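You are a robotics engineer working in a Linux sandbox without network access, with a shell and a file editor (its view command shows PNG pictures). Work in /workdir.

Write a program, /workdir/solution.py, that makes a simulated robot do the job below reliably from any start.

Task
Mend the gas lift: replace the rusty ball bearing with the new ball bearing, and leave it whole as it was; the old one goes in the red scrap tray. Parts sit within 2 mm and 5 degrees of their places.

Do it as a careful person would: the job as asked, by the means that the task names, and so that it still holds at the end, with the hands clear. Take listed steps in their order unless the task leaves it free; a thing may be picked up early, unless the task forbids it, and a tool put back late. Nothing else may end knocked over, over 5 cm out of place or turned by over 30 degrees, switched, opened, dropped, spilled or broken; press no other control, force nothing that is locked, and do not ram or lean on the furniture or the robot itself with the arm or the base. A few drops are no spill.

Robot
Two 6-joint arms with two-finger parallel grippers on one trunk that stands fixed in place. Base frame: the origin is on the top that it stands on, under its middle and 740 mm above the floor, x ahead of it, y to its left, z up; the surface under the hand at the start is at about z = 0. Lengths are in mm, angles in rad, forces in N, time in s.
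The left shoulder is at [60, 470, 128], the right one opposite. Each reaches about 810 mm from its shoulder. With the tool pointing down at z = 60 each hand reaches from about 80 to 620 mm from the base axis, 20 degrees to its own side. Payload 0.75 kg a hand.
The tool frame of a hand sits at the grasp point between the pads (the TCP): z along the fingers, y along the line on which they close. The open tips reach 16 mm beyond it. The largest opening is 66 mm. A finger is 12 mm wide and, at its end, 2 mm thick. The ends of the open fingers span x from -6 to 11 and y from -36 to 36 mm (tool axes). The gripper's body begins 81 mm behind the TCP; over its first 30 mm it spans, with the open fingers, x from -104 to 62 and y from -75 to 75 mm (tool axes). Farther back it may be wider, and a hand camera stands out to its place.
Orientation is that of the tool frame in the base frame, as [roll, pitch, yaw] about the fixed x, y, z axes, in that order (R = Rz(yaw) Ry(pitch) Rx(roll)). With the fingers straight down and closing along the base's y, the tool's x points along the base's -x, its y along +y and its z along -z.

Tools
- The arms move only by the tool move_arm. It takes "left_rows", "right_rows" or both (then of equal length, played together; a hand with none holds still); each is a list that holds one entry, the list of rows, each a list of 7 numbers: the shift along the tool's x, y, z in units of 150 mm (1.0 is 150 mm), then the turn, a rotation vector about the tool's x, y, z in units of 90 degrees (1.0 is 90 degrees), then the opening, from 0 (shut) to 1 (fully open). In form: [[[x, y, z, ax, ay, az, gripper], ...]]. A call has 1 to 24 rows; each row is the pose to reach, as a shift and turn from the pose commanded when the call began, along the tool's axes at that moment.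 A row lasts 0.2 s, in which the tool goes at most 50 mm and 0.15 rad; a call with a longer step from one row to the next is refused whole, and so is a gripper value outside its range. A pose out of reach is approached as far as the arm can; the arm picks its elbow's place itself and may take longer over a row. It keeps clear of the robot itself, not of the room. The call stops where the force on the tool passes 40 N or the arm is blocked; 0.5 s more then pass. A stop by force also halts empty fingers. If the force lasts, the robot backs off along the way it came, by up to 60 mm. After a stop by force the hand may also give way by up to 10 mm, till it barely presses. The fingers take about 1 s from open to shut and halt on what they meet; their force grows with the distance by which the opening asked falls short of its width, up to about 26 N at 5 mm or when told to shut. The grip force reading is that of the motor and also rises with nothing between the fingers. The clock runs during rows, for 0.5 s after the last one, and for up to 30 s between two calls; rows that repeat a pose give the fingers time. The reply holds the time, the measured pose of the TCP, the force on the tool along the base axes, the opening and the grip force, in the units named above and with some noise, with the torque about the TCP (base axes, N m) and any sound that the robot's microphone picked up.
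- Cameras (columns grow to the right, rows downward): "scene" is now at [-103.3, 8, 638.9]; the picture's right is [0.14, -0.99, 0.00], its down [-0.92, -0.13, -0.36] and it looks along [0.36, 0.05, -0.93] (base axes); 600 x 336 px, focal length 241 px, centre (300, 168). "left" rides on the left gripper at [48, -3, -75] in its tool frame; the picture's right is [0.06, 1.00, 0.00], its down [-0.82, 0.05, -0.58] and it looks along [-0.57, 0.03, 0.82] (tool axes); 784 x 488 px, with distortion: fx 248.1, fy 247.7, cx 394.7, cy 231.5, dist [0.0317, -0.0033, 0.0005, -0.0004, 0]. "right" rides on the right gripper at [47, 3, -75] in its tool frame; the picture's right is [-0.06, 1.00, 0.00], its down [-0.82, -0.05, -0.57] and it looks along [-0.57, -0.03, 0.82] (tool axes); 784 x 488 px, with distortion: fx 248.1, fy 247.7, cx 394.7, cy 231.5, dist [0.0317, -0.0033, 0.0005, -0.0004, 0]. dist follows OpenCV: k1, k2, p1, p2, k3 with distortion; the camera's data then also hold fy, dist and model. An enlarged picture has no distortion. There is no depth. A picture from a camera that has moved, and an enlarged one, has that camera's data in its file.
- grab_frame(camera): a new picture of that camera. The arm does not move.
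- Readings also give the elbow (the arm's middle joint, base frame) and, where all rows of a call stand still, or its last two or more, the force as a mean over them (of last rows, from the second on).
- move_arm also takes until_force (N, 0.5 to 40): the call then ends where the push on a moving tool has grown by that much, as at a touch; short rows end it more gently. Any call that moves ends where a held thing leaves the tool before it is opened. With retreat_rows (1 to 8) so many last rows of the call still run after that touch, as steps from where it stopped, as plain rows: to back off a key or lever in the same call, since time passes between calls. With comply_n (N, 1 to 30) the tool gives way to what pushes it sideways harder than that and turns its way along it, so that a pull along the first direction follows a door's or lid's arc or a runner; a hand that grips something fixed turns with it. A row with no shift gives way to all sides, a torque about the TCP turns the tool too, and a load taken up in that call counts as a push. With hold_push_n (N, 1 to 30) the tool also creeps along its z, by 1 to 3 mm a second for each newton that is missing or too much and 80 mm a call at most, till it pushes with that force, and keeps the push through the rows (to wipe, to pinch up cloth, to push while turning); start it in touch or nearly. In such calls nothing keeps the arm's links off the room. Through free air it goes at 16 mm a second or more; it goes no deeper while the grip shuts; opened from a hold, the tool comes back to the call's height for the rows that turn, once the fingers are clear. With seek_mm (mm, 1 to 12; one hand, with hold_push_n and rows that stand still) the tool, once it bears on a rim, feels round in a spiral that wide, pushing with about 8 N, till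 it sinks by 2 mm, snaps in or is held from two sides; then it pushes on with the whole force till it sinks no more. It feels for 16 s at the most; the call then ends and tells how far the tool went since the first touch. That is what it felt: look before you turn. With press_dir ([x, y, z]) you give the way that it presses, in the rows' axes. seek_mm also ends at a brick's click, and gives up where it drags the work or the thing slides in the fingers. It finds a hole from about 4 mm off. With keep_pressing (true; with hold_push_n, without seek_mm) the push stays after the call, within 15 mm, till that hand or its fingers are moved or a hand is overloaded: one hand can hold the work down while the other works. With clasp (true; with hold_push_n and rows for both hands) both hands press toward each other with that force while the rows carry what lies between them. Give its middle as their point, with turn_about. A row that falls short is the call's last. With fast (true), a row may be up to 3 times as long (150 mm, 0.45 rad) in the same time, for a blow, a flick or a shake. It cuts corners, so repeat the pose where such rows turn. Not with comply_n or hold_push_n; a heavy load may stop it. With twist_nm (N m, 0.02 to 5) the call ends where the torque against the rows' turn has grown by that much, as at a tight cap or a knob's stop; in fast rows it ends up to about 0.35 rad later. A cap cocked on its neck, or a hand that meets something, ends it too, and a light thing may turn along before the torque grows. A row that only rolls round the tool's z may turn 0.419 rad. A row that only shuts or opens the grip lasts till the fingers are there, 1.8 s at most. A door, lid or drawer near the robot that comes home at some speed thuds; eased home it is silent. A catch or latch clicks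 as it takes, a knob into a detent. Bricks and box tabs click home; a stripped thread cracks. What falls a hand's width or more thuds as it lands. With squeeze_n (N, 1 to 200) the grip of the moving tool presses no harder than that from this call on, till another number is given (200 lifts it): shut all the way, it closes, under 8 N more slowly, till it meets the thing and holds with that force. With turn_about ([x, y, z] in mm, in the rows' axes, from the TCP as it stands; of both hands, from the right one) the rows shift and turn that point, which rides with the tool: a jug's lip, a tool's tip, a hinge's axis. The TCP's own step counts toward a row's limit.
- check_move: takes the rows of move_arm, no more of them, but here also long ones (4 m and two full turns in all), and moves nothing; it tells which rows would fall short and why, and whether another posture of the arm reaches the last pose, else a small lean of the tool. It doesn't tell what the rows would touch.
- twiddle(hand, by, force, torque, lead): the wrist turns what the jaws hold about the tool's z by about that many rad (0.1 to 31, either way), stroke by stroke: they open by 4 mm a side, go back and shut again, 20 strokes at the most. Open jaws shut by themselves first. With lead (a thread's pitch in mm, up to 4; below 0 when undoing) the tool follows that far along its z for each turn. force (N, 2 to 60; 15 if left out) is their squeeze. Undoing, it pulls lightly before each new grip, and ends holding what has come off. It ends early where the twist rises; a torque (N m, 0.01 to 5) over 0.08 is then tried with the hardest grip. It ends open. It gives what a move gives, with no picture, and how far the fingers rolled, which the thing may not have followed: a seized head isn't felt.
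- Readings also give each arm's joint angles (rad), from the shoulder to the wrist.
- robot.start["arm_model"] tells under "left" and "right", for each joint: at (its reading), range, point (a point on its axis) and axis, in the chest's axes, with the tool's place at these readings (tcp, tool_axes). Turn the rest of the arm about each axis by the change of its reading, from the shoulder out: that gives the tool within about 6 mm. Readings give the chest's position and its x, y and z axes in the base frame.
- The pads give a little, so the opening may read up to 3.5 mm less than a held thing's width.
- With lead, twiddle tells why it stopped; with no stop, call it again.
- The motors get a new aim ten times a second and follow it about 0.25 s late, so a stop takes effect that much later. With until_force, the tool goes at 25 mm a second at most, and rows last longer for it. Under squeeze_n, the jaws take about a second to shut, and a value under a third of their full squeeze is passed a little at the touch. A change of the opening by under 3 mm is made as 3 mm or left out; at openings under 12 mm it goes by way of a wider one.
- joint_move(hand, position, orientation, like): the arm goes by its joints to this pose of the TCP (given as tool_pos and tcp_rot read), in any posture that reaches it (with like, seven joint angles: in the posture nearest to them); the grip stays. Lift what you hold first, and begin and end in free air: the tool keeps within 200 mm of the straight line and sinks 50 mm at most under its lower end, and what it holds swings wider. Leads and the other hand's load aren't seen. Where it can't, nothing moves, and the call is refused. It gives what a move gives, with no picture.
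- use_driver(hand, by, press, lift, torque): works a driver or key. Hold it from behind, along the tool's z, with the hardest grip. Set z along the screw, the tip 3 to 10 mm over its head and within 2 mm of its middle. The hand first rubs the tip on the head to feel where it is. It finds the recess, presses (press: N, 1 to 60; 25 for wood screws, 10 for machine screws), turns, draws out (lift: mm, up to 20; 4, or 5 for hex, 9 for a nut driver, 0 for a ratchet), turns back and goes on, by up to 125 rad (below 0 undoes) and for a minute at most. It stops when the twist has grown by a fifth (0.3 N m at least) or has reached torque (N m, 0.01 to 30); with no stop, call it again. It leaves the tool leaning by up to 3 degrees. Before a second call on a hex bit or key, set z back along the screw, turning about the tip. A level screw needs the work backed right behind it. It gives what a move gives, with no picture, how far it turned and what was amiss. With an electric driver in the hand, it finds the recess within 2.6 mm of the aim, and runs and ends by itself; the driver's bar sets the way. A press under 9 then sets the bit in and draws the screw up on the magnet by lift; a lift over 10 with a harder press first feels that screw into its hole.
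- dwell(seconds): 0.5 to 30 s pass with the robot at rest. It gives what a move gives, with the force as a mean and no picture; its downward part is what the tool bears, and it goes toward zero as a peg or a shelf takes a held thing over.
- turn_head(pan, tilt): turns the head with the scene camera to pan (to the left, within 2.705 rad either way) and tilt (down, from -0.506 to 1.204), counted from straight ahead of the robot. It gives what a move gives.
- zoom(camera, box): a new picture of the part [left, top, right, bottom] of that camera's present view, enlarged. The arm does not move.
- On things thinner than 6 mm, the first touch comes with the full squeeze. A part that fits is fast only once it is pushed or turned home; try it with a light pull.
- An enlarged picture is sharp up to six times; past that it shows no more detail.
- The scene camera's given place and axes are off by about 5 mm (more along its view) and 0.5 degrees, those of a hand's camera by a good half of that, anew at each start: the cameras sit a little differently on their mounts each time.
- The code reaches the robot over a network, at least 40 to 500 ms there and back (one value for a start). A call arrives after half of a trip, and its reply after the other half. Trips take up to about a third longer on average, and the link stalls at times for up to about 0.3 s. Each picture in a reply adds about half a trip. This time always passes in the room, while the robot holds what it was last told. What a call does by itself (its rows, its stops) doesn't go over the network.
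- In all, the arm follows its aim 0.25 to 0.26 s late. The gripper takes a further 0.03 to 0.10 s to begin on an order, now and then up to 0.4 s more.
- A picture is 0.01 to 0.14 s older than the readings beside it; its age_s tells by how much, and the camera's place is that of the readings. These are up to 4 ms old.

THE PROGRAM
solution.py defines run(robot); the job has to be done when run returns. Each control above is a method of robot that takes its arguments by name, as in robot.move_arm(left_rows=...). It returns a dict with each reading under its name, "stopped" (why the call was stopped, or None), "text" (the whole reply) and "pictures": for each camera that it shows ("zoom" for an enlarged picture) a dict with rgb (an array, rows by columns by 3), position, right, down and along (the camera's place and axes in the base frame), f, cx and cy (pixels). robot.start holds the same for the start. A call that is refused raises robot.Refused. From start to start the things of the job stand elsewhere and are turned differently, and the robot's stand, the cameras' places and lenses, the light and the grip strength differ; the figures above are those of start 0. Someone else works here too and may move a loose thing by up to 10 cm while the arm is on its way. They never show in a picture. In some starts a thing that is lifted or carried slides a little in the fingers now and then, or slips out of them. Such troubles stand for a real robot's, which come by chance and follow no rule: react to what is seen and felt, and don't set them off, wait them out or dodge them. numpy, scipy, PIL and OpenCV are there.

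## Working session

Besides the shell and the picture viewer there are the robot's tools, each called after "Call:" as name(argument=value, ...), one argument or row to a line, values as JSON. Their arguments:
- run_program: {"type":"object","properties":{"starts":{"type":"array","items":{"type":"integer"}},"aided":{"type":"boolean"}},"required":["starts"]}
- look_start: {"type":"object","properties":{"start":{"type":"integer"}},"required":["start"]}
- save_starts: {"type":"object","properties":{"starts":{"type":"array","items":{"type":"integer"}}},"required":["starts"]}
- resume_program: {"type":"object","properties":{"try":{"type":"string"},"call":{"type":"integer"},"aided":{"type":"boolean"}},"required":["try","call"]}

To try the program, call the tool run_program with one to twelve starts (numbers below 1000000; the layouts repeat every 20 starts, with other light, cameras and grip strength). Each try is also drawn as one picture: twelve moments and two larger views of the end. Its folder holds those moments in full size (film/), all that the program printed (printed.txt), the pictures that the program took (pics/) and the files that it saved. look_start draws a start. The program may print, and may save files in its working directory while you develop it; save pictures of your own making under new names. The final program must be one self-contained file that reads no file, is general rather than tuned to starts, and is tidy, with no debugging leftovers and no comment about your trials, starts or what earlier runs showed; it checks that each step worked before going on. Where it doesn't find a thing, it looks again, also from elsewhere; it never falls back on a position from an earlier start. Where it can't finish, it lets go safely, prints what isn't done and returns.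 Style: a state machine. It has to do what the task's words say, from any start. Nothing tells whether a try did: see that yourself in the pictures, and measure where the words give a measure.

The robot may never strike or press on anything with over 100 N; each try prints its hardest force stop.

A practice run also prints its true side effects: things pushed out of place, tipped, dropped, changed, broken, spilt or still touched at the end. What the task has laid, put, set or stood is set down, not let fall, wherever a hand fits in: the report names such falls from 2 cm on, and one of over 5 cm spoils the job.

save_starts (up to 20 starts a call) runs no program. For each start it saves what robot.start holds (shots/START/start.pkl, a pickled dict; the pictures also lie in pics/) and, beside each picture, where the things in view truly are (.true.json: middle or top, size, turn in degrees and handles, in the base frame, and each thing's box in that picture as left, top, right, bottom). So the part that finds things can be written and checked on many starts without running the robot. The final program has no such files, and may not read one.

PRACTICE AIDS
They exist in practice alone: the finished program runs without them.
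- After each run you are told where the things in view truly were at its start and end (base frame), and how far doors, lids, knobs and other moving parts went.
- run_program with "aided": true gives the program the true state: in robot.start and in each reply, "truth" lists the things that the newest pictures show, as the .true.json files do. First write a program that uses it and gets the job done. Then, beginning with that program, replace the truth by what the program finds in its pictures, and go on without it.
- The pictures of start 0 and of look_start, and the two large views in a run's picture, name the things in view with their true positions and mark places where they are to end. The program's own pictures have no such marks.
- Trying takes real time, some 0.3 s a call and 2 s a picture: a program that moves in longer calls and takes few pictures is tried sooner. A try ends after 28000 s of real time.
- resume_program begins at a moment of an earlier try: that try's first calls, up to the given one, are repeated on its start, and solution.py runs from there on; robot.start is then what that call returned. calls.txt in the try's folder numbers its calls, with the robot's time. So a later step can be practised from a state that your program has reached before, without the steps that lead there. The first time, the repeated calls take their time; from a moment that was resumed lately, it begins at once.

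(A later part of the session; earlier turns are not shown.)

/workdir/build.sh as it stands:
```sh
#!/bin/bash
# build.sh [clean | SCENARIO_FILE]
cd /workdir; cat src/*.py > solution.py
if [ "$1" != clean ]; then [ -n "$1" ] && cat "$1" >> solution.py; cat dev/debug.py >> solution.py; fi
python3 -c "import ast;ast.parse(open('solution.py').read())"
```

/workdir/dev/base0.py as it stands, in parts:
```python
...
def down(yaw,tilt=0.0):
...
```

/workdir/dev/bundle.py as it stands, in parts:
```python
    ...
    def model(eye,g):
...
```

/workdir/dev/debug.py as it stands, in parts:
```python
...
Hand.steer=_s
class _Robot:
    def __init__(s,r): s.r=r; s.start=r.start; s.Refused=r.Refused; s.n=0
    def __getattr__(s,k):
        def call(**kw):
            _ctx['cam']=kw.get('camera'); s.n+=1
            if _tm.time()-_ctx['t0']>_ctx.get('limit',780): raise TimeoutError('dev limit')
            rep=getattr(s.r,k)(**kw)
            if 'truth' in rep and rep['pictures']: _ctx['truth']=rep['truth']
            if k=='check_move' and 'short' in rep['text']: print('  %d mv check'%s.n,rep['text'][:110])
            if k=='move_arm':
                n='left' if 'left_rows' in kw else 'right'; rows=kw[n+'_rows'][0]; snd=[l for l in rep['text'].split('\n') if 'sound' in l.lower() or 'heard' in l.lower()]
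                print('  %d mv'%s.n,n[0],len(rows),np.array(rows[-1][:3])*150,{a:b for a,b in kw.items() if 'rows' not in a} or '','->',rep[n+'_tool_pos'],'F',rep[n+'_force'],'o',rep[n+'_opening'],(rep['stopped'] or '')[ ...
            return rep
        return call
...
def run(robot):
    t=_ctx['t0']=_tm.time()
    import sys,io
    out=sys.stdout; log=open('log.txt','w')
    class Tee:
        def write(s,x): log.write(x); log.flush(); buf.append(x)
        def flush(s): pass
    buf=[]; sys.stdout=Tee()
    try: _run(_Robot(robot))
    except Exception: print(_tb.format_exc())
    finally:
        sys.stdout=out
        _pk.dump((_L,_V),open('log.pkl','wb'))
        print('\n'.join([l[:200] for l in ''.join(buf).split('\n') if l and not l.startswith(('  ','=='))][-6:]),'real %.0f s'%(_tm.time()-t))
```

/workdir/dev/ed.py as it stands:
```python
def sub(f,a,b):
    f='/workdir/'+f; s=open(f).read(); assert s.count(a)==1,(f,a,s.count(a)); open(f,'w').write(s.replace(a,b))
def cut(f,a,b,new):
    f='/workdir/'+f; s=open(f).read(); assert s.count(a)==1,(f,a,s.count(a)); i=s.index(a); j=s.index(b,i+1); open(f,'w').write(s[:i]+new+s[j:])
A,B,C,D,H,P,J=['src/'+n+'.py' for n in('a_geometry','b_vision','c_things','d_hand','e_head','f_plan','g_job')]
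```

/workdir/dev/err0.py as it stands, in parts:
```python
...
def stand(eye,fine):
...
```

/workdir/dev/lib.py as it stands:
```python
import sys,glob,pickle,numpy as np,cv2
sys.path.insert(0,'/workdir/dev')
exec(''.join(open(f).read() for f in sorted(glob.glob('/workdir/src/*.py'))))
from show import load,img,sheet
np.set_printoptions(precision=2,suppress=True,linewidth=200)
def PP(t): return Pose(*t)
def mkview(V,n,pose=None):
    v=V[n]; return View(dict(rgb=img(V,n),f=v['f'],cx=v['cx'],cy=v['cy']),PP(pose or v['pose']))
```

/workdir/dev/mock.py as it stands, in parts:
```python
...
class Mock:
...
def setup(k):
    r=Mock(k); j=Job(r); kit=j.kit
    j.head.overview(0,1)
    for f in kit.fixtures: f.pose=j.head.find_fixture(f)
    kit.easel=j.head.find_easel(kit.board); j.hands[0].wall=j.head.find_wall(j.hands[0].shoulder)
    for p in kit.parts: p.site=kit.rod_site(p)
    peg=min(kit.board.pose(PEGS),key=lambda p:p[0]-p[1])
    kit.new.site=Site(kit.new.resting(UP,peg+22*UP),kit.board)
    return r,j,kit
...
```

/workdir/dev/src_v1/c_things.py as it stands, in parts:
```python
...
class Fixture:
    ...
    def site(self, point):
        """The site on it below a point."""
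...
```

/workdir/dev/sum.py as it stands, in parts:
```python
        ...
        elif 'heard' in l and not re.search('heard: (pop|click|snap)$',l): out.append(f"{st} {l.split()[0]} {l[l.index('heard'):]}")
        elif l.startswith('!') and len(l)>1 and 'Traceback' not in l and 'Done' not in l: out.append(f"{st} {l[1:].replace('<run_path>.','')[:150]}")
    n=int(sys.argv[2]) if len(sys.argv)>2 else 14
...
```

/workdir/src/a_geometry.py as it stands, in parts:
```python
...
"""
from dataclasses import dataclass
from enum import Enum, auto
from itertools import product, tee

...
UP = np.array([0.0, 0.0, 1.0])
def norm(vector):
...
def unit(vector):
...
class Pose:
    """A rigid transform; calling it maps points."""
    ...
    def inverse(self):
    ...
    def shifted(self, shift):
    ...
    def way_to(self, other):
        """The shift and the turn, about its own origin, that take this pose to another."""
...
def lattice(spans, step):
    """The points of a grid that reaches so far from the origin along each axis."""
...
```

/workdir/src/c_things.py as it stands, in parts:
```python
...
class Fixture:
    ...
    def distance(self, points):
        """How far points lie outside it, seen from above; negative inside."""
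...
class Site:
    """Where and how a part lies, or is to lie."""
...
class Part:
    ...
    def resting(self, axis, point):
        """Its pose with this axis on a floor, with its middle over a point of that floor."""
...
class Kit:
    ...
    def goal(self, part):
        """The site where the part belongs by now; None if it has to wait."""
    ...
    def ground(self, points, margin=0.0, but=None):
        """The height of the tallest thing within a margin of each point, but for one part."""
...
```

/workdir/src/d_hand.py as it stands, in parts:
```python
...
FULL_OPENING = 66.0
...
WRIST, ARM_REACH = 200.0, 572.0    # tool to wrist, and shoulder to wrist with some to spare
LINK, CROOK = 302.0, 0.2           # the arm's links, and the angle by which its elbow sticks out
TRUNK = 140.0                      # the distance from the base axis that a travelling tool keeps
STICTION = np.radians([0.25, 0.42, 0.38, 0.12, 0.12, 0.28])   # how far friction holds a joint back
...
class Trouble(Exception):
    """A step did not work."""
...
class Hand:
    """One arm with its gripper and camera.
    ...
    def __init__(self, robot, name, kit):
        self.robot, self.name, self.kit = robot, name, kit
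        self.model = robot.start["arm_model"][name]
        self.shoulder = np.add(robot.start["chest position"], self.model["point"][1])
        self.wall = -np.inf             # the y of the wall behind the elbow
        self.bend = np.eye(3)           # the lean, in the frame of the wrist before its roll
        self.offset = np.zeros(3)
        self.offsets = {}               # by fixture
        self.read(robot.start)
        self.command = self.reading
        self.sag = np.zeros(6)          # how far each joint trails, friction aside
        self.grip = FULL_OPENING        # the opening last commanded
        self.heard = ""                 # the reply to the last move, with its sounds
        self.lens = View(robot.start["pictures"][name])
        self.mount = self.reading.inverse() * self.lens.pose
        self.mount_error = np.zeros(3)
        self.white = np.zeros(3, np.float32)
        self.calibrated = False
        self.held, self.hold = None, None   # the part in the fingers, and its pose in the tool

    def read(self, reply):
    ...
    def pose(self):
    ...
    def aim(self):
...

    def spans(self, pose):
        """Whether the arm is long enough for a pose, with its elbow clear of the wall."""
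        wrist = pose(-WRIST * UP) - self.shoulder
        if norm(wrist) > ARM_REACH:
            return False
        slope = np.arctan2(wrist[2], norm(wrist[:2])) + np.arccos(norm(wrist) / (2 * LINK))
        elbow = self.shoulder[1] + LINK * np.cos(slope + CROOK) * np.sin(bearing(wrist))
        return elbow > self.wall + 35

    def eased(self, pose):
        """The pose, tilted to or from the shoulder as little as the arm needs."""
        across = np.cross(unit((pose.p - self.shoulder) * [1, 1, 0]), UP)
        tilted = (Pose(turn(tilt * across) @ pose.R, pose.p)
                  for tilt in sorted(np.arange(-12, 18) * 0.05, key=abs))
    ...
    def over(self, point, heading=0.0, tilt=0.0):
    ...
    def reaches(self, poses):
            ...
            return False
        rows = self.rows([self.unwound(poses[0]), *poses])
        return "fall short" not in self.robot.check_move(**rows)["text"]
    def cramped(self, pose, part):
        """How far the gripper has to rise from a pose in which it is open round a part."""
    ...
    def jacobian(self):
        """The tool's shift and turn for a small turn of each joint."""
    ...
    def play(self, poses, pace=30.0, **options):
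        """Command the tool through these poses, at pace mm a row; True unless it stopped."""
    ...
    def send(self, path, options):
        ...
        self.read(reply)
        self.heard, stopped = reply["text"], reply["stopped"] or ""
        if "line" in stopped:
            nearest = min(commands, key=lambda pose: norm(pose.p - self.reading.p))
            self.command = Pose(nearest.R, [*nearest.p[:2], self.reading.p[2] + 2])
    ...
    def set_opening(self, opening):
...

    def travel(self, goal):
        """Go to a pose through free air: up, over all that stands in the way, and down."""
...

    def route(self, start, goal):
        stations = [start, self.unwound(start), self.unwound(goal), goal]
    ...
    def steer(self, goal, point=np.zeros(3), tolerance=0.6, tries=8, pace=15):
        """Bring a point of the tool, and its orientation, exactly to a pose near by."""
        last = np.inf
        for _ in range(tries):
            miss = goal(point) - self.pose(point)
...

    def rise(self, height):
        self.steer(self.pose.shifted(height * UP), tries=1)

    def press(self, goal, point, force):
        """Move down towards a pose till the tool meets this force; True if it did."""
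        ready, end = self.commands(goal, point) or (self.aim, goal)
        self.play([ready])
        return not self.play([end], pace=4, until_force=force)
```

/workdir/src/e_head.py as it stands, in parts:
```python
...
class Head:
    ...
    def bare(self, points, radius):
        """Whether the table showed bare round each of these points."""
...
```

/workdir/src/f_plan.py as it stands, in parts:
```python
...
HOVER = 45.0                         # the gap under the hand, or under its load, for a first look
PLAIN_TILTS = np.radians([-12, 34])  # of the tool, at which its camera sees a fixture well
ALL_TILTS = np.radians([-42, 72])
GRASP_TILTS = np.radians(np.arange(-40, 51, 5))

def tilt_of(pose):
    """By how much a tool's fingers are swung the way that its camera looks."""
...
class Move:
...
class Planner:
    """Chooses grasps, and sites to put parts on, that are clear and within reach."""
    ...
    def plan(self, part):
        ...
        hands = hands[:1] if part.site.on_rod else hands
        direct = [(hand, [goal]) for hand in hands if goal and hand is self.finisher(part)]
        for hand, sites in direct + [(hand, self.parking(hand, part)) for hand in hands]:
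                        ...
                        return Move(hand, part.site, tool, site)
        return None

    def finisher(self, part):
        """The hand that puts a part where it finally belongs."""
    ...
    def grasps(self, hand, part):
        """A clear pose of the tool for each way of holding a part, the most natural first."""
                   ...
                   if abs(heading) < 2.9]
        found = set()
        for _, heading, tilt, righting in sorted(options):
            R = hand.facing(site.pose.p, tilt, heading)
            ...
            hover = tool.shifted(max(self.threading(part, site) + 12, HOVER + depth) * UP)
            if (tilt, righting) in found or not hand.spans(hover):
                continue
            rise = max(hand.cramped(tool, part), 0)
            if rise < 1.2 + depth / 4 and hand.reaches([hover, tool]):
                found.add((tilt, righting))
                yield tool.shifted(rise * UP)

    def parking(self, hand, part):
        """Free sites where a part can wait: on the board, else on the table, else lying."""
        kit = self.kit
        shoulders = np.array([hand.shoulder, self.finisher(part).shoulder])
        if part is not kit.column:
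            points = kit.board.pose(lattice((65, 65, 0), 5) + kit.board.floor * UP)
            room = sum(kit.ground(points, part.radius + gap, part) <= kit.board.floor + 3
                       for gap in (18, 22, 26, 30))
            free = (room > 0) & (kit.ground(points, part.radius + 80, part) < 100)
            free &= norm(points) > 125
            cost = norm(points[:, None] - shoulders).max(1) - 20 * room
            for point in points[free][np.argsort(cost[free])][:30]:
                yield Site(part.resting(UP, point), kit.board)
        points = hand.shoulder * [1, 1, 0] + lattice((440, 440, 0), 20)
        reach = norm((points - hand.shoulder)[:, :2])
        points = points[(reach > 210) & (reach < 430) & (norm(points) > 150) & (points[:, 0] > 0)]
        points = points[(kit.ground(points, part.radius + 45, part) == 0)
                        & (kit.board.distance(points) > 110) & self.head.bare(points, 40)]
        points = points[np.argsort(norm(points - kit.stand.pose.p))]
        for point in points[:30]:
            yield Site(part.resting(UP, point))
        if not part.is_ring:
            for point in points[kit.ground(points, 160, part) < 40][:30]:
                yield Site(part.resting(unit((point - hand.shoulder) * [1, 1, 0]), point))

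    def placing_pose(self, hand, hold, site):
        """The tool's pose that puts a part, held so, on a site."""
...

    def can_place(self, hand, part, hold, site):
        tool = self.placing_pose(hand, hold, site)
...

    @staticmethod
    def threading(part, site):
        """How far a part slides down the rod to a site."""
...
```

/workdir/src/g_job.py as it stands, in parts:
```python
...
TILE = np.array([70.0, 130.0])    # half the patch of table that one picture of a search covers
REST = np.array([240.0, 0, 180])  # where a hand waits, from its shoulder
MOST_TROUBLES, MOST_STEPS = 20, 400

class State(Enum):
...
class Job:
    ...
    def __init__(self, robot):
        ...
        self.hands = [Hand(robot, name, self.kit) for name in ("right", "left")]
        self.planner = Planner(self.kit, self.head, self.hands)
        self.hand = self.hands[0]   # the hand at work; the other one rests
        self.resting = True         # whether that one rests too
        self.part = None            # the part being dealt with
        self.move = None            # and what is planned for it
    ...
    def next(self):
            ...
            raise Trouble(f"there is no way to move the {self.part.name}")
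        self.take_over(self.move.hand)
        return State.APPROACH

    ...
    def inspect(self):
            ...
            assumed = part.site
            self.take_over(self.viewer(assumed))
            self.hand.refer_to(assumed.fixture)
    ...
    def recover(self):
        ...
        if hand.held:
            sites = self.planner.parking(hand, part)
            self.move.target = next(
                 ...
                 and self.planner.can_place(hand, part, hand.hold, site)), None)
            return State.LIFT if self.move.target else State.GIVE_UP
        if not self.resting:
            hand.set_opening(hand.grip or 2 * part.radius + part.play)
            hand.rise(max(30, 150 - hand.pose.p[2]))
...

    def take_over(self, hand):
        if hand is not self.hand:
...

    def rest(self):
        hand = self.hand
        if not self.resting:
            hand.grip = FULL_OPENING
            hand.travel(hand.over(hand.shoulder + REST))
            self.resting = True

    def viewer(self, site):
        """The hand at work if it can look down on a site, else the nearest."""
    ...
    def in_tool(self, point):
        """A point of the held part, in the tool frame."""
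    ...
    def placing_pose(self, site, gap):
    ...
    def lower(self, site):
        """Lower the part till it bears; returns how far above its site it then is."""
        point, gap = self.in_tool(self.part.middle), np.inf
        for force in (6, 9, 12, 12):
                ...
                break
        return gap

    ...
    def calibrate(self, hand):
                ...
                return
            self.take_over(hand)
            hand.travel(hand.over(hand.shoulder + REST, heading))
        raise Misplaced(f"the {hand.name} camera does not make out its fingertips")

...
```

```bash
cd /workdir/dev && cat > t.py <<'E'
from ed import *
sub(D,"""TRUNK = 140.0 ""","""REST = np.array([240.0, 0, 180])   # where a hand waits, from its shoulder
TRUNK = 140.0 """)
sub(J,"""REST = np.array([240.0, 0, 180])  # where a hand waits, from its shoulder
""","")
sub(J,"MOST_TROUBLES, MOST_STEPS = 20, 400","MOST_TROUBLES, MOST_STEPS = 15, 300")
sub(D,"""        self.model = robot.start""","""        self.other = None               # the other hand, which rests while this one works
        self.resting = True
        self.model = robot.start""")
sub(D,"""        self.command = self.reading
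        self.sag = np.zeros(6) ""","""        self.command = self.reading
        self.guessed = False            # whether the command is only guessed, as after a stop
        self.sag = np.zeros(6) """)
cut(D,"    def spans(self, pose):","    def eased(",'''    def spans(self, pose):
        """Whether the arm can take a pose with its wrist bent and its elbow clear of the wall."""
        wrist = pose(-WRIST * UP) - self.shoulder
        if norm(wrist) > ARM_REACH:
            return False
        outward = unit(wrist * [1, 1, 0])
        slope, fold = np.arctan2(wrist[2], wrist @ outward), np.arccos(norm(wrist) / (2 * LINK))
        elbow = self.shoulder + LINK * np.cos(slope + fold + CROOK) * outward
        under_forearm = np.sin(slope - fold) * outward - np.cos(slope - fold) * UP
        return elbow[1] > self.wall + 35 and pose.axis @ under_forearm > 0.2

''')
sub(D,"""        rows = self.rows([self.unwound""","""        self.other.rest()
        rows = self.rows([self.unwound""")
sub(D,"""        self.heard, stopped = reply["text"], reply["stopped"] or ""
""","""        self.heard, stopped = reply["text"], reply["stopped"] or ""
        self.guessed |= bool(stopped)
""")
cut(D,"    def travel(self, goal):","    def route(",'''    def go_by_joints(self, command, like):
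        """Take an absolute command, in the posture nearest to these joint angles."""
        orientation = Rotation.from_matrix(command.R).as_euler("xyz")
        self.read(self.robot.joint_move(hand=self.name, position=command.p.tolist(),
                                        orientation=orientation.tolist(), like=list(like)))
        self.command, self.guessed = command, False

    def rest(self):
        if not self.resting:
            self.grip = FULL_OPENING
            self.travel(self.over(self.shoulder + REST))
            self.resting = True

    def travel(self, goal):
        """Go to a pose through free air: up, over all that stands in the way, and down."""
        self.other.rest()
        self.resting, start = False, self.aim
        if norm(start.way_to(goal)[3:]) < 0.3 and norm((goal.p - start.p)[:2]) < 12:
            route = [Pose(start.R, [*start.p[:2], max(start.p[2], goal.p[2])])]
        else:
            route = self.route(start, goal)
        if not self.play(route + [goal], pace=35):
            raise Trouble(f"the {self.name} arm was stopped on its way")
        if norm(goal.p - self.pose.p) > 35:
            self.command = self.reading
            self.rise(max(REST[2] + self.shoulder[2] - self.pose.p[2], 0))
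            self.go_by_joints(self.over(self.shoulder + REST), self.model["at"])
            raise Trouble(f"the {self.name} arm fell short")
        if self.guessed:
            self.go_by_joints(self.command, self.angles.tolist())

''')
cut(D,"        last = np.inf\n","    def rise(",'''        idle = 0
        for _ in range(tries):
            before = self.pose
            miss = goal(point) - before(point)
            tilt = norm(before.way_to(goal)[3:5])
            there = max(norm(miss[:2]), 0.7 * abs(miss[2]), 50 * tilt) < tolerance
            commands = None if there else self.commands(goal, point)
            if commands is None:
                return
            free = self.play(commands, pace)
            idle += norm(miss) > 4 and norm(self.pose(point) - before(point)) < 1.5
            if idle > 1 or not free:
                raise Trouble(f"the {self.name} hand met something")

''')
cut(D,"    def press(self","# ----" if 0 else "        return not self.play([end]",'''    def press(self, goal, point, force):
        """Move down towards a pose till the tool meets this force; True if it did."""
        if self.guessed:
            end = self.aim.shifted((goal.p[2] - self.pose.p[2] - 5) * UP)
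        else:
            ready, end = self.commands(goal, point) or (self.aim, goal)
            self.play([ready])
''')
# planner
sub(P,"""        found = set()
""","""        tries = Counter()
""")
sub(P,"""            if (tilt, righting) in found or not hand.spans(hover):
                continue
            rise = max(hand.cramped(tool, part), 0)
            if rise < 1.2 + depth / 4 and hand.reaches([hover, tool]):
                found.add((tilt, righting))
                yield tool.shifted(rise * UP)
""","""            if tries[tilt, righting] >= MOST_CHECKS or not hand.spans(hover):
                continue
            rise = max(hand.cramped(tool, part), 0)
            if rise < 1.2 + depth / 4:
                tries[tilt, righting] += 1
                if hand.reaches([hover, tool]):
                    tries[tilt, righting] = MOST_CHECKS
                    yield tool.shifted(rise * UP)
""")
sub(P,"GRASP_TILTS =","MOST_CHECKS = 5                      # of the robot's reach, for one way of holding a part\nGRASP_TILTS =")
sub(A,"from dataclasses","from collections import Counter\nfrom dataclasses")
# job
sub(J,"""        self.planner = Planner(""","""        self.hands[0].other, self.hands[1].other = self.hands[::-1]
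        self.planner = Planner(""")
sub(J,"""   # the hand at work; the other one rests
        self.resting = True         # whether that one rests too
""","""   # the hand at work
""")
sub(J,"        self.take_over(self.move.hand)\n","        self.hand = self.move.hand\n")
sub(J,"self.take_over(self.viewer(assumed))","self.hand = self.viewer(assumed)")
sub(J,"""        if not self.resting:
            hand.set_opening(hand.grip""","""        if not hand.resting:
            hand.set_opening(hand.grip""")
sub(J,"""        if not self.resting:
            hand.set_opening(FULL""","""        if not hand.resting:
            hand.set_opening(FULL""")
cut(J,"    def take_over(self","    def viewer(",'''    def rest(self):
        for hand in self.hands:
            hand.rest()

''')
sub(J,"""            self.take_over(hand)
            hand.travel(hand.over(hand.shoulder""","""            hand.travel(hand.over(hand.shoulder""")
sub(J,"""        self.take_over(hand)
        hand.grip = FULL_OPENING
""","""        self.hand, hand.grip = hand, FULL_OPENING
""")
cut(J,"        point, gap = self.in_tool(self.part.middle), np.inf","        return gap",'''        point, gap = self.in_tool(self.part.middle), self.gap(site)
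        for force in (6, 9, 12, 12):
            beyond = 10 if site.fixture else 20
            met = self.hand.press(self.placing_pose(site, -beyond), point, force)
            gap, before = self.gap(site), gap
            if site.fixture and gap < 1.2:
                break
            # The joints' friction can end a press just after its start.
            if met and not site.on_rod and (before - gap > 6 or (before - gap < 1 and force > 6)):
                break
''')
sub('dev/debug.py',"class _Robot:","""_F=[]
_ls=Hand.learn_sag
def _l(self,turned):
    lag=np.linalg.lstsq(self.jacobian(),self.reading.way_to(self.command),rcond=1e-6)[0]
    _F.append((self.name,self.guessed,self.held and self.held.name,_ctx.get('state'),self.angles.copy(),turned,lag,self.sag.copy(),self.jacobian())); _ls(self,turned)
Hand.learn_sag=_l
class _Robot:""")
sub('dev/debug.py',"_pk.dump((_L,_V),open('log.pkl','wb'))","_pk.dump((_L,_V),open('log.pkl','wb')); _pk.dump(_F,open('fric.pkl','wb'))")
sub('dev/debug.py',"            if k=='move_arm':","            if k=='joint_move': print('  %d mv joint'%s.n,np.array(kw['position']),rep[kw['hand']+'_tool_pos'],rep['stopped'] or '')\n            if k=='move_arm':")
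sub('dev/mock.py',"    r=Mock(k);","    Hand.rest=lambda s:None\n    r=Mock(k);")
E
python3 t.py;  timeout 500 python3 mock.py | sed 's/:r-0>bo//g; s/:r-0>st//g; s/col:r-0>\[[^]]*\]//' | grep '/\|FAIL'; cd ..; ./build.sh; rm -rf runs/018*/pics runs/018*/log.pkl runs/016*/pics; grep -n 'resting\|take_over' src/g_job.py
```

```text
10 ret bra:r5/45>bo  bri:r10/-74>bo rus rus:l-0>sc new:l-0>bo new bri:r-10/-120>st col bra:r-0/-75>st ret 58 0.4s
220:        if not hand.resting:
252:        if not hand.resting:
429:        poses = [part.resting(axis, point + top / 2 * UP) for axis in part.axes()]
```

```bash
cd /workdir/dev && cat > t.py <<'E'
from ed import *
sub(A,"from itertools import product, tee","from itertools import islice, product")
cut(P,"        direct = [(hand","        return None","""        options = [(hand, [goal]) for hand in hands if goal and hand is self.finisher(part)]
        options += [(hand, sites) for hand in hands for sites in self.parking(hand, part) if sites]
        for hand, sites in options:
            for tool in self.grasps(hand, part):
                site = self.site_for(hand, part, tool.inverse() * part.site.pose, sites)
                if site:
                    return Move(hand, part.site, tool, site)
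""")
cut(P,"    def parking(self","    def placing_pose(",'''    def parking(self, hand, part):
        """Lists of free sites where a part can wait: on the board, on the table, and lying."""
        kit = self.kit
        points = kit.board.pose(lattice((65, 65, 0), 5) + kit.board.floor * UP)
        room = sum(kit.ground(points, part.radius + gap, part) <= kit.board.floor + 3
                   for gap in (18, 22, 26, 30))
        free = (room > 0) & (kit.ground(points, part.radius + 80, part) < 100)
        free &= (norm(points) > 125) & (part is not kit.column)
        reach = np.maximum(*(norm(points - one.shoulder) for one in (hand, self.finisher(part))))
        on_board = points[free][np.argsort((reach - 20 * room)[free])]

        points = hand.shoulder * [1, 1, 0] + lattice((440, 440, 0), 20)
        reach = norm((points - hand.shoulder)[:, :2])
        points = points[(reach > 210) & (reach < 450) & (norm(points) > 150) & (points[:, 0] > 0)]
        points = points[(kit.ground(points, part.radius + 45, part) == 0)
                        & (kit.board.distance(points) > 110) & self.head.bare(points, 40)]
        points = points[np.argsort(norm(points - kit.stand.pose.p))]
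        roomy = points[(kit.ground(points, 160, part) < 40) & (not part.is_ring)]
        return ([Site(part.resting(UP, point), kit.board) for point in on_board[:MOST_SITES]],
                [Site(part.resting(UP, point)) for point in points[:MOST_SITES]],
                [Site(part.resting(unit((point - hand.shoulder) * [1, 1, 0]), point))
                 for point in roomy[:MOST_SITES]])

''')
cut(P,"    def can_place(self","    @staticmethod",'''    def site_for(self, hand, part, hold, sites):
        """The first of these sites on which a hand can put a part, held so; or None."""
        checks = 0
        for site in sites:
            tool = self.placing_pose(hand, hold, site)
            low, high = PLAIN_TILTS if site.fixture else ALL_TILTS
            hover = tool.shifted((self.threading(part, site) + HOVER) * UP)
            if (low < tilt_of(tool) < high and hand.spans(hover) and hand.spans(tool)
                    and hand.cramped(tool, part) < 4 and checks < MOST_CHECKS):
                if hand.reaches([hover, tool]):
                    return site
                checks += 1
        return None

''')
sub(A,"from itertools import islice, product","from itertools import product")
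sub(P,"MOST_CHECKS = 5 ","MOST_SITES = 40                      # of one kind that are considered\nMOST_CHECKS = 5 ")
sub(P,"or not hand.spans(hover):","or not all(map(hand.spans, (hover, tool))):")
cut(J,"            sites = self.planner.parking(hand, part)","            return State.LIFT if","""            sites = [site for sites in self.planner.parking(hand, part) for site in sites
                     if self.surveyed or not site.fixture]
            self.move.target = self.planner.site_for(hand, part, hand.hold, sites)
""")
E
python3 t.py;  timeout 500 python3 mock.py | sed 's/:r-0>bo//g; s/:r-0>st//g; s/col:r-0>\[[^]]*\]//' | grep 'r[-0-9]*[1-9/]\|FAIL'; cd ..; ./build.sh
```

```text
0 ret bra  bri:r5>bo rus:r15>bo rus:l-0>sc new:r20>st bri:r5>st col bra:r5>st ret 28 1.4s
1 ret bra:r5>bo  bri rus:r10>bo rus:l-0>sc new:r20>st bri col bra:r5>st ret 26 1.5s
2 ret bra  bri rus rus:l-0>sc new:r5>st bri col bra ret 22 0.6s
9 ret bra:r5>bo  bri:r5>bo rus:r10>bo rus:l-0>sc new:r20>st bri:r5>st col bra:r5>st ret 27 0.7s
10 ret bra  bri rus:r5/45>bo rus:l-0>sc new:l-0>bo new:r-10/-120>st bri col bra ret 48 1.1s
13 ret bra  bri rus:r5>bo rus:l-0>sc new:r10>st bri col bra ret 23 0.5s
15 ret bra  bri rus:r5>bo rus:l-0>sc new:l-0>bo new:r10>st bri col bra ret 38 0.5s
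```

Call:
run_program(
  starts=[0,6,9,10,15,17],
)

```text
start 0: the program ran to its end; ended at 501 s after 467 calls; force stops 0; side effects: none; picture: runs/020_start0/film.png
truly, at the start (base frame, mm): gas lift stand middle [18.0, -153.0, 79.0], turned -79.0 degrees; new ball bearing middle [98.0, 134.0, 27.0], turned -90.0 degrees; lift column middle [18.0, -153.0, 88.0], turned -79.0 degrees; brass end washer middle [18.0, -153.0, 143.0], turned -79.0 degrees; retaining cap middle [18.0, -153.0, 156.0], turned -79.0 degrees; scrap tray top [127.0, 281.0, 4.0], turned -87.0 degrees; red scrap tray middle [127.0, 281.0, 18.0], turned -87.0 degrees
truly, at the end (base frame, mm): gas lift stand middle [18.0, -153.0, 79.0], turned -79.0 degrees; lift column middle [19.0, -153.0, 88.0], turned -82.0 degrees; brass end washer middle [19.0, -154.0, 143.0], turned -82.0 degrees; retaining cap middle [18.0, -153.0, 156.0], turned -83.0 degrees; rusty ball bearing middle [126.0, 281.0, 9.0], turned -93.0 degrees; scrap tray top [127.0, 281.0, 4.0], turned -87.0 degrees; red scrap tray middle [127.0, 281.0, 18.0], turned -87.0 degrees
Trouble in FINISH: the right arm was stopped on its way
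Done: the new bearing is in, the gas lift is whole, the rusty one is in the tray. real 648 s

start 6: the program ran to its end; ended at 449 s after 424 calls; force stops 0; side effects: none; picture: runs/020_start6/film.png
truly, at the start (base frame, mm): gas lift stand middle [155.0, -330.0, 79.0], turned -89.0 degrees; new ball bearing middle [189.0, -17.0, 27.0], turned -81.0 degrees; lift column middle [155.0, -330.0, 88.0], turned -89.0 degrees; brass end washer middle [155.0, -330.0, 143.0], turned -89.0 degrees; retaining cap middle [155.0, -330.0, 156.0], turned -89.0 degrees; scrap tray top [237.0, 181.0, 4.0], turned -74.0 degrees; gas lift leaflet middle [477.0, -90.0, 133.0], turned -88.0 degrees; red scrap tray middle [237.0, 181.0, 18.0], turned -74.0 degrees
truly, at the end (base frame, mm): gas lift stand middle [155.0, -330.0, 79.0], turned -89.0 degrees; lift column middle [156.0, -330.0, 88.0], turned -92.0 degrees; brass end washer middle [155.0, -330.0, 143.0], turned -93.0 degrees; retaining cap middle [155.0, -330.0, 156.0], turned -93.0 degrees; rusty ball bearing middle [237.0, 180.0, 9.0], turned -64.0 degrees; scrap tray top [237.0, 181.0, 4.0], turned -74.0 degrees; red scrap tray middle [237.0, 181.0, 18.0], turned -74.0 degrees
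Done: the new bearing is in, the gas lift is whole, the rusty one is in the tray. real 627 s

start 9: the program ran to its end; ended at 412 s after 439 calls; force stops 0; side effects: none; picture: runs/020_start9/film.png
truly, at the start (base frame, mm): gas lift stand middle [180.0, -162.0, 79.0], turned -118.0 degrees; new ball bearing middle [206.0, 124.0, 27.0], turned -91.0 degrees; lift column middle [180.0, -162.0, 88.0], turned -118.0 degrees; brass end washer middle [180.0, -162.0, 143.0], turned -118.0 degrees; retaining cap middle [180.0, -162.0, 156.0], turned -118.0 degrees; scrap tray top [247.0, 266.0, 4.0], turned -84.0 degrees; red scrap tray middle [247.0, 266.0, 18.0], turned -84.0 degrees; gas lift leaflet middle [471.0, 32.0, 133.0], turned -89.0 degrees
truly, at the end (base frame, mm): gas lift stand middle [180.0, -162.0, 79.0], turned -118.0 degrees; new ball bearing middle [180.0, -162.0, 127.0], turned -101.0 degrees; lift column middle [180.0, -163.0, 88.0], turned -113.0 degrees; brass end washer middle [180.0, -162.0, 143.0], turned -116.0 degrees; retaining cap middle [180.0, -162.0, 156.0], turned -112.0 degrees; rusty ball bearing middle [245.0, 267.0, 9.0], turned -99.0 degrees; scrap tray top [247.0, 266.0, 4.0], turned -83.0 degrees; red scrap tray middle [247.0, 266.0, 18.0], turned -83.0 degrees
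Done: the new bearing is in, the gas lift is whole, the rusty one is in the tray. real 591 s

start 10: the program ran to its end; ended at 528 s after 480 calls; force stops 0; side effects: none; picture: runs/020_start10/film.png
truly, at the start (base frame, mm): gas lift stand middle [124.0, -214.0, 79.0], turned -54.0 degrees; new ball bearing middle [143.0, 125.0, 27.0], turned -88.0 degrees; lift column middle [124.0, -214.0, 88.0], turned -54.0 degrees; brass end washer middle [124.0, -214.0, 143.0], turned -54.0 degrees; retaining cap middle [124.0, -214.0, 156.0], turned -54.0 degrees; scrap tray top [167.0, 276.0, 4.0], turned -93.0 degrees; red scrap tray middle [167.0, 276.0, 18.0], turned -93.0 degrees
truly, at the end (base frame, mm): gas lift stand middle [124.0, -214.0, 79.0], turned -54.0 degrees; lift column middle [124.0, -213.0, 88.0], turned -52.0 degrees; brass end washer middle [124.0, -214.0, 143.0], turned -52.0 degrees; retaining cap middle [124.0, -214.0, 156.0], turned -48.0 degrees; rusty ball bearing middle [164.0, 274.0, 9.0], turned -52.0 degrees; scrap tray top [165.0, 276.0, 4.0], turned -92.0 degrees; red scrap tray middle [165.0, 276.0, 18.0], turned -92.0 degrees
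Done: the new bearing is in, the gas lift is whole, the rusty one is in the tray. real 688 s

start 15: the program ran to its end; ended at 672 s after 488 calls; force stops 0; side effects: lift column is still touched; picture: runs/020_start15/film.png
truly, at the start (base frame, mm): gas lift stand middle [216.0, -243.0, 79.0], turned -86.0 degrees; new ball bearing middle [200.0, 121.0, 27.0], turned -98.0 degrees; lift column middle [216.0, -243.0, 88.0], turned -86.0 degrees; brass end washer middle [216.0, -243.0, 143.0], turned -86.0 degrees; retaining cap middle [216.0, -243.0, 156.0], turned -86.0 degrees; scrap tray top [260.0, 283.0, 4.0], turned -112.0 degrees; red scrap tray middle [260.0, 283.0, 18.0], turned -112.0 degrees
truly, at the end (base frame, mm): gas lift stand middle [216.0, -243.0, 79.0], turned -86.0 degrees; lift column middle [218.0, -241.0, 170.0], turned -93.0 degrees; brass end washer middle [227.0, 58.0, 15.0], turned -68.0 degrees; retaining cap middle [233.0, -3.0, 21.0], turned -71.0 degrees; rusty ball bearing middle [259.0, 282.0, 9.0], turned -55.0 degrees; scrap tray top [261.0, 282.0, 4.0], turned -112.0 degrees; red scrap tray middle [261.0, 282.0, 18.0], turned -112.0 degrees; bearing board middle [242.0, 64.0, 14.0], turned -98.0 degrees; gas lift leaflet middle [473.0, 28.0, 133.0], turned -93.0 degrees
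Trouble in SET_DOWN: the column does not go down the rod
Traceback (most recent call last):
TimeoutError: dev limit real 782 s

start 17: the program ran to its end; ended at 548 s after 421 calls; force stops 0; side effects: none; picture: runs/020_start17/film.png
truly, at the start (base frame, mm): gas lift stand middle [260.0, -303.0, 79.0], turned -108.0 degrees; new ball bearing middle [199.0, -40.0, 27.0], turned -94.0 degrees; lift column middle [260.0, -303.0, 88.0], turned -108.0 degrees; brass end washer middle [260.0, -303.0, 143.0], turned -108.0 degrees; retaining cap middle [260.0, -303.0, 156.0], turned -108.0 degrees; scrap tray top [198.0, 121.0, 4.0], turned -88.0 degrees; gas lift leaflet middle [474.0, -115.0, 133.0], turned -89.0 degrees
truly, at the end (base frame, mm): gas lift stand middle [260.0, -303.0, 79.0], turned -108.0 degrees; lift column middle [261.0, -302.0, 88.0], turned -111.0 degrees; brass end washer middle [260.0, -303.0, 143.0], turned -111.0 degrees; retaining cap middle [260.0, -303.0, 156.0], turned -112.0 degrees; rusty ball bearing middle [199.0, 120.0, 9.0], turned -80.0 degrees; scrap tray top [198.0, 121.0, 4.0], turned -88.0 degrees
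Done: the new bearing is in, the gas lift is whole, the rusty one is in the tray. real 677 s
```

```bash
cd /workdir; python3 dev/sum.py 020 9 | cut -c1-150;  f(){ grep -v 'mv check' runs/$1/log.txt | grep -m1 -B$3 -A$4 "$2" | sed 's/  */ /g; s/<run_path>.//' | cut -c1-170; echo; }; f 020_start0 'Trouble in FINISH' 4 4;  f 020_start15 'Trouble in SET_DOWN' 42 0
```

```text
## 020_start0 finish/-@463 8
  grasp/new@239 #67 P:new [71] 0.51 moved [ 0.01 -2.73 -0.22] [0. 0. 0.]
  lift/new@249 #68 P:new [72] 0.85 moved [-1.28 -0.09 5.28] [-0.57 1.52 0.21]
  approach/column@329 #91 P:column [93] 0.52 moved [-1.21 -1.62 5.84] [-0. -0. 0.]
  approach/column@329 #92 P:column [93] 0.54 moved [-1.48 -0.4 3.18] [-0. 0. 0.]
  grasp/column@331 #93 P:column [94] 0.51 moved [-0.56 -1.17 -1.36] [0. 0. 0.]
  lift/column@338 #94 P:column [95] 0.67 moved [-2.91 -0. 3.32] [0.19 0.16 0. ]
  set_down/retain@441 gap -4.0 [-1.26 1.44]
  finish/-@460 Trouble in FINISH: the right arm was stopped on its way
## 020_start6 finish/-@421 2
  lift/new@230 #70 P:new [72] 0.89 moved [-2.04 -0.19 5.4 ] [-0.77 3.01 0.03]
  set_down/retain@404 gap -5.0 [-0.07 2.22]
## 020_start9 finish/-@436 4
  lift/rusty@205 #59 P:rusty [61] 0.81 moved [-2.01 0.01 -0.34] [-0.44 -0.73 0. ]
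  grasp/new@229 #66 P:new [69] 0.53 moved [-1.49 -3.26 -0.33] [-0. 0. 0.]
  lift/new@239 #67 P:new [70] 0.80 moved [-1.42 -0.04 5.21] [-0.42 1.45 0.15]
  set_down/retain@416 gap -6.7 [0.27 3.52]
## 020_start10 finish/-@477 6
  approach/column@80 #32 P:column [34] 0.48 moved [ -0.86 -0.74 -58.21] [-0. 0. 0.]
  lift/column@92 #34 P:column [36] 0.54 moved [ 0.23 0.02 -0.08] [-0.27 0.04 0. ]
  lift/column@92 miss [1.86 0.95 0.72] 3
  set_down/new@258 #71 P:new [73] 0.79 moved [-1.56 0.13 4.19] [ 0.29 1.06 -0.01]
  next/new@270 PLAN right tilt -10 heading -135 from [226.31 76.6 21. ] lean 0 to [ 118.54 -216.17 132. ] lean 0 stand cpu 0.3
  set_down/retain@458 gap -6.3 [-1.03 2.71]
## 020_start15 set_down/column@471 12
  lift/column@96 #36 P:column [39] 0.33 moved [-0.14 0.23 -1.18] [0.49 0.49 0. ]
  lift/column@96 #37 P:column [39] 0.70 moved [ 0.48 -0.21 20.94] [-0.26 2.03 -0.01]
  lift/column@96 miss [-1.91 -0.75 0.21] 3
  lift/new@264 #70 P:new [72] 0.84 moved [-0.71 0.02 4.78] [ 0.3 2.82 -0.02]
  approach/column@373 #101 P:column [102] 0.54 moved [-1.44 -1.31 4.85] [-0. -0. 0.]
  lift/column@383 #104 P:column [104] 0.65 moved [ 3.42 -0.09 -2.38] [-0.31 -0.52 -0. ]
  set_down/column@389 Trouble in SET_DOWN: the column does not go down the rod
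  set_down/column@389 gap 23.8 [1.08 1.46]
  lift/column@417 #111 P:column [111] 0.54 moved [-0.97 -0.05 0.23] [-0.65 1.71 -0.02]
## 020_start17 finish/-@418 3
  inspect/column@117 #38 P:column [41] 0.53 moved [-2.3 2. 3.38] [ 0. -0. 0.]
  lift/new@231 #69 P:new [72] 0.88 moved [-1.76 -0.19 5.35] [-0.28 2.88 -0.04]
  set_down/retain@399 gap -4.6 [2.11 0.51]
 fit#129 P:retaining [127] share 0.92 moved [-0.44 -0.08 0.18] [ 0.25 -0.2 0. ] at [ 25.83 -160.67 165.18] lean 0 n 1 col [ 0.73 -0.36]
== next retaining call 460
== finish - call 460
 461 mv r 21 [ 330.84 -241.1 -96.87] -> [171.9, -319.7, 256.9] F [4.6, -3.0, -2.3] o 65.5 (right hand): the arm was blocked; the commanded pos
Trouble in FINISH: the right arm was stopped on its way
== recover - call 461
 462 mv r 1 [-0. 0. 0.] -> [167.2, -315.9, 257.2] F [0.6, -3.3, -4.2] o 65.5 
 463 mv r 4 [ 1.08 0.97 -31.47] -> [165.4, -312.0, 288.4] F [-2.1, -2.9, -3.6] o 65.5 
 miss [ 1.8 -3.9 -1.2] 1

== carry column call 388
 389 mv r 11 [ 107.42 94.79 -171.88] -> [225.1, -239.1, 284.1] F [0.3, -0.7, -6.3] o 49.1 
== set_down column call 389
 fit#105 P:column [105] share 0.60 moved [ 0.01 -0. -0.07] [-0.09 0.01 -0. ] at [ 6.85 -0.1 -12.07] lean 179 n 1 col [0.01 0.04]
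 fit#106 stand [106] share 1.00 moved [-0.25 -0.99 -0.51] [-0.03 -0.01 -0.57] at [ 213.24 -249.27 -0.51]
 fit#107 stand_shape [106, 107] share 1.00 moved [0.09 0.01 0.18] [-0.04 -0.05 -0.01] at [ 213.58 -248.27 0.18]
 393 mv r 3 [ 1.82 2.37 30.09] -> [222.0, -239.6, 260.1] F [2.9, 3.6, 1.0] o 49.1 
 394 mv r 2 [-3.71 -2.89 3.81] -> [222.3, -239.1, 257.9] F [-1.0, -1.7, -3.7] o 49.1 
 395 mv r 2 [-0.08 -0.65 -3.42] -> [223.2, -239.3, 258.0] F [-1.1, -0.3, -4.6] o 49.1 
 miss [ 0.19 0.2 -0.14] 3
 fit#108 P:column [108] share 0.62 moved [-0.01 -0.04 0. ] [-0.06 0.03 -0. ] at [ 6.85 -0.14 -12.07] lean 179 n 1 col [0. 0.04]
 fit#109 stand [109] share 1.00 moved [-0.05 0.37 -0.16] [0.06 0.09 0.18] at [ 213.44 -247.91 -0.16]
 fit#110 stand_shape [109, 110] share 1.00 moved [0.03 0.01 0.05] [-0.01 -0.03 0.01] at [ 213.53 -248.27 0.05]
 399 mv r 2 [-2.85 1.15 3.73] -> [224.2, -238.6, 256.4] F [-3.5, -2.0, -4.7] o 49.1 
 miss [-0.47 -0.01 -0.67] 8
 400 mv r 3 [ 3.44 0.25 17.66] -> [224.0, -238.9, 238.5] F [2.3, 4.0, 0.1] o 49.1 
 401 mv r 2 [-1.21 0.24 5.27] -> [224.5, -239.0, 237.5] F [1.1, 0.1, 0.7] o 49.1 
 402 mv r 2 [ 1.79 0.62 -1.73] -> [224.2, -239.3, 236.7] F [1.0, 3.7, -1.1] o 49.1 
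 miss [-0.76 0.37 0.06] 3
 403 mv r 3 [-0.68 0.49 22.06] -> [223.6, -239.9, 215.1] F [1.3, 3.4, -0.2] o 49.1 
 404 mv r 2 [-1.76 0.28 -2.45] -> [223.0, -238.9, 215.0] F [-2.0, -1.1, -4.1] o 49.1 
 miss [ 0.57 -0.13 -0.24] 3
 405 mv r 3 [ 1.58 -0.68 22.19] -> [223.7, -239.5, 194.9] F [-0.2, 1.4, -0.3] o 49.1 
 miss [-0.45 0.2 -0.08] 3
 406 mv r 3 [-0.88 0.81 21.94] -> [223.4, -240.0, 175.1] F [0.1, 1.3, 0.2] o 49.1 
 407 mv r 2 [-1.83 -0.1 -4.08] -> [223.4, -240.0, 174.7] F [-2.1, -3.1, -5.5] o 49.1 
 408 mv r 2 [0.01 0.01 0.4 ] -> [223.6, -240.0, 174.9] F [-0.6, -1.5, -4.5] o 49.1 
 miss [-0.1 0.98 -0.14] 3
 409 mv r 3 [ 0.89 1.49 21.89] -> [223.5, -238.0, 157.7] F [0.4, 0.4, 0.2] o 49.1 
 410 mv r 2 [ 1.17 -0.84 -1.44] -> [224.2, -238.9, 157.4] F [1.1, 2.9, -1.6] o 49.1 
 411 mv r 2 [-2.22 0.81 -2.39] -> [224.0, -239.0, 157.4] F [-1.3, -1.5, -4.3] o 49.1 
 miss [-0.69 -0. -0.68] 3
 gap 27.4 [ 0.3 -0.19]
 412 mv r 1 [ 0.98 -0.85 2.78] -> [224.2, -238.6, 157.4] F [-0.5, -0.7, -1.3] o 49.1 
 413 mv r 10 [ 0.04 1.14 38.52] {'until_force': 6} -> [224.0, -239.0, 154.2] F [-1.6, -0.4, -3.4] o 49.1 (right hand): the force on the tool changed by as muc
 gap 24.1 [0.41 0.03]
 414 mv r 10 [-0.61 1.01 39.12] {'until_force': 9} -> [224.2, -238.9, 154.2] F [-1.0, -0.5, -3.0] o 49.1 (right hand): the force on the tool changed by as muc
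 gap 24.1 [0.71 0.06]
 415 mv r 10 [-0.61 1.01 39.12] {'until_force': 12} -> [224.4, -238.0, 154.0] F [-1.1, -1.5, -2.7] o 49.1 (right hand): the force on the tool changed by as muc
 gap 23.9 [0.91 1.11]
 416 mv r 10 [-0.61 1.01 38.92] {'until_force': 12} -> [224.5, -237.8, 153.9] F [-0.3, -0.5, -3.1] o 49.1 (right hand): the force on the tool changed by as muc
 gap 23.8 [1.08 1.46]
Trouble in SET_DOWN: the column does not go down the rod
```

```bash
cd /workdir && python3 dev/show.py 3 020_start15 104 108 37 101 020_start0 91 94 020_start10 31 33 34
```

```text
(no output)
```

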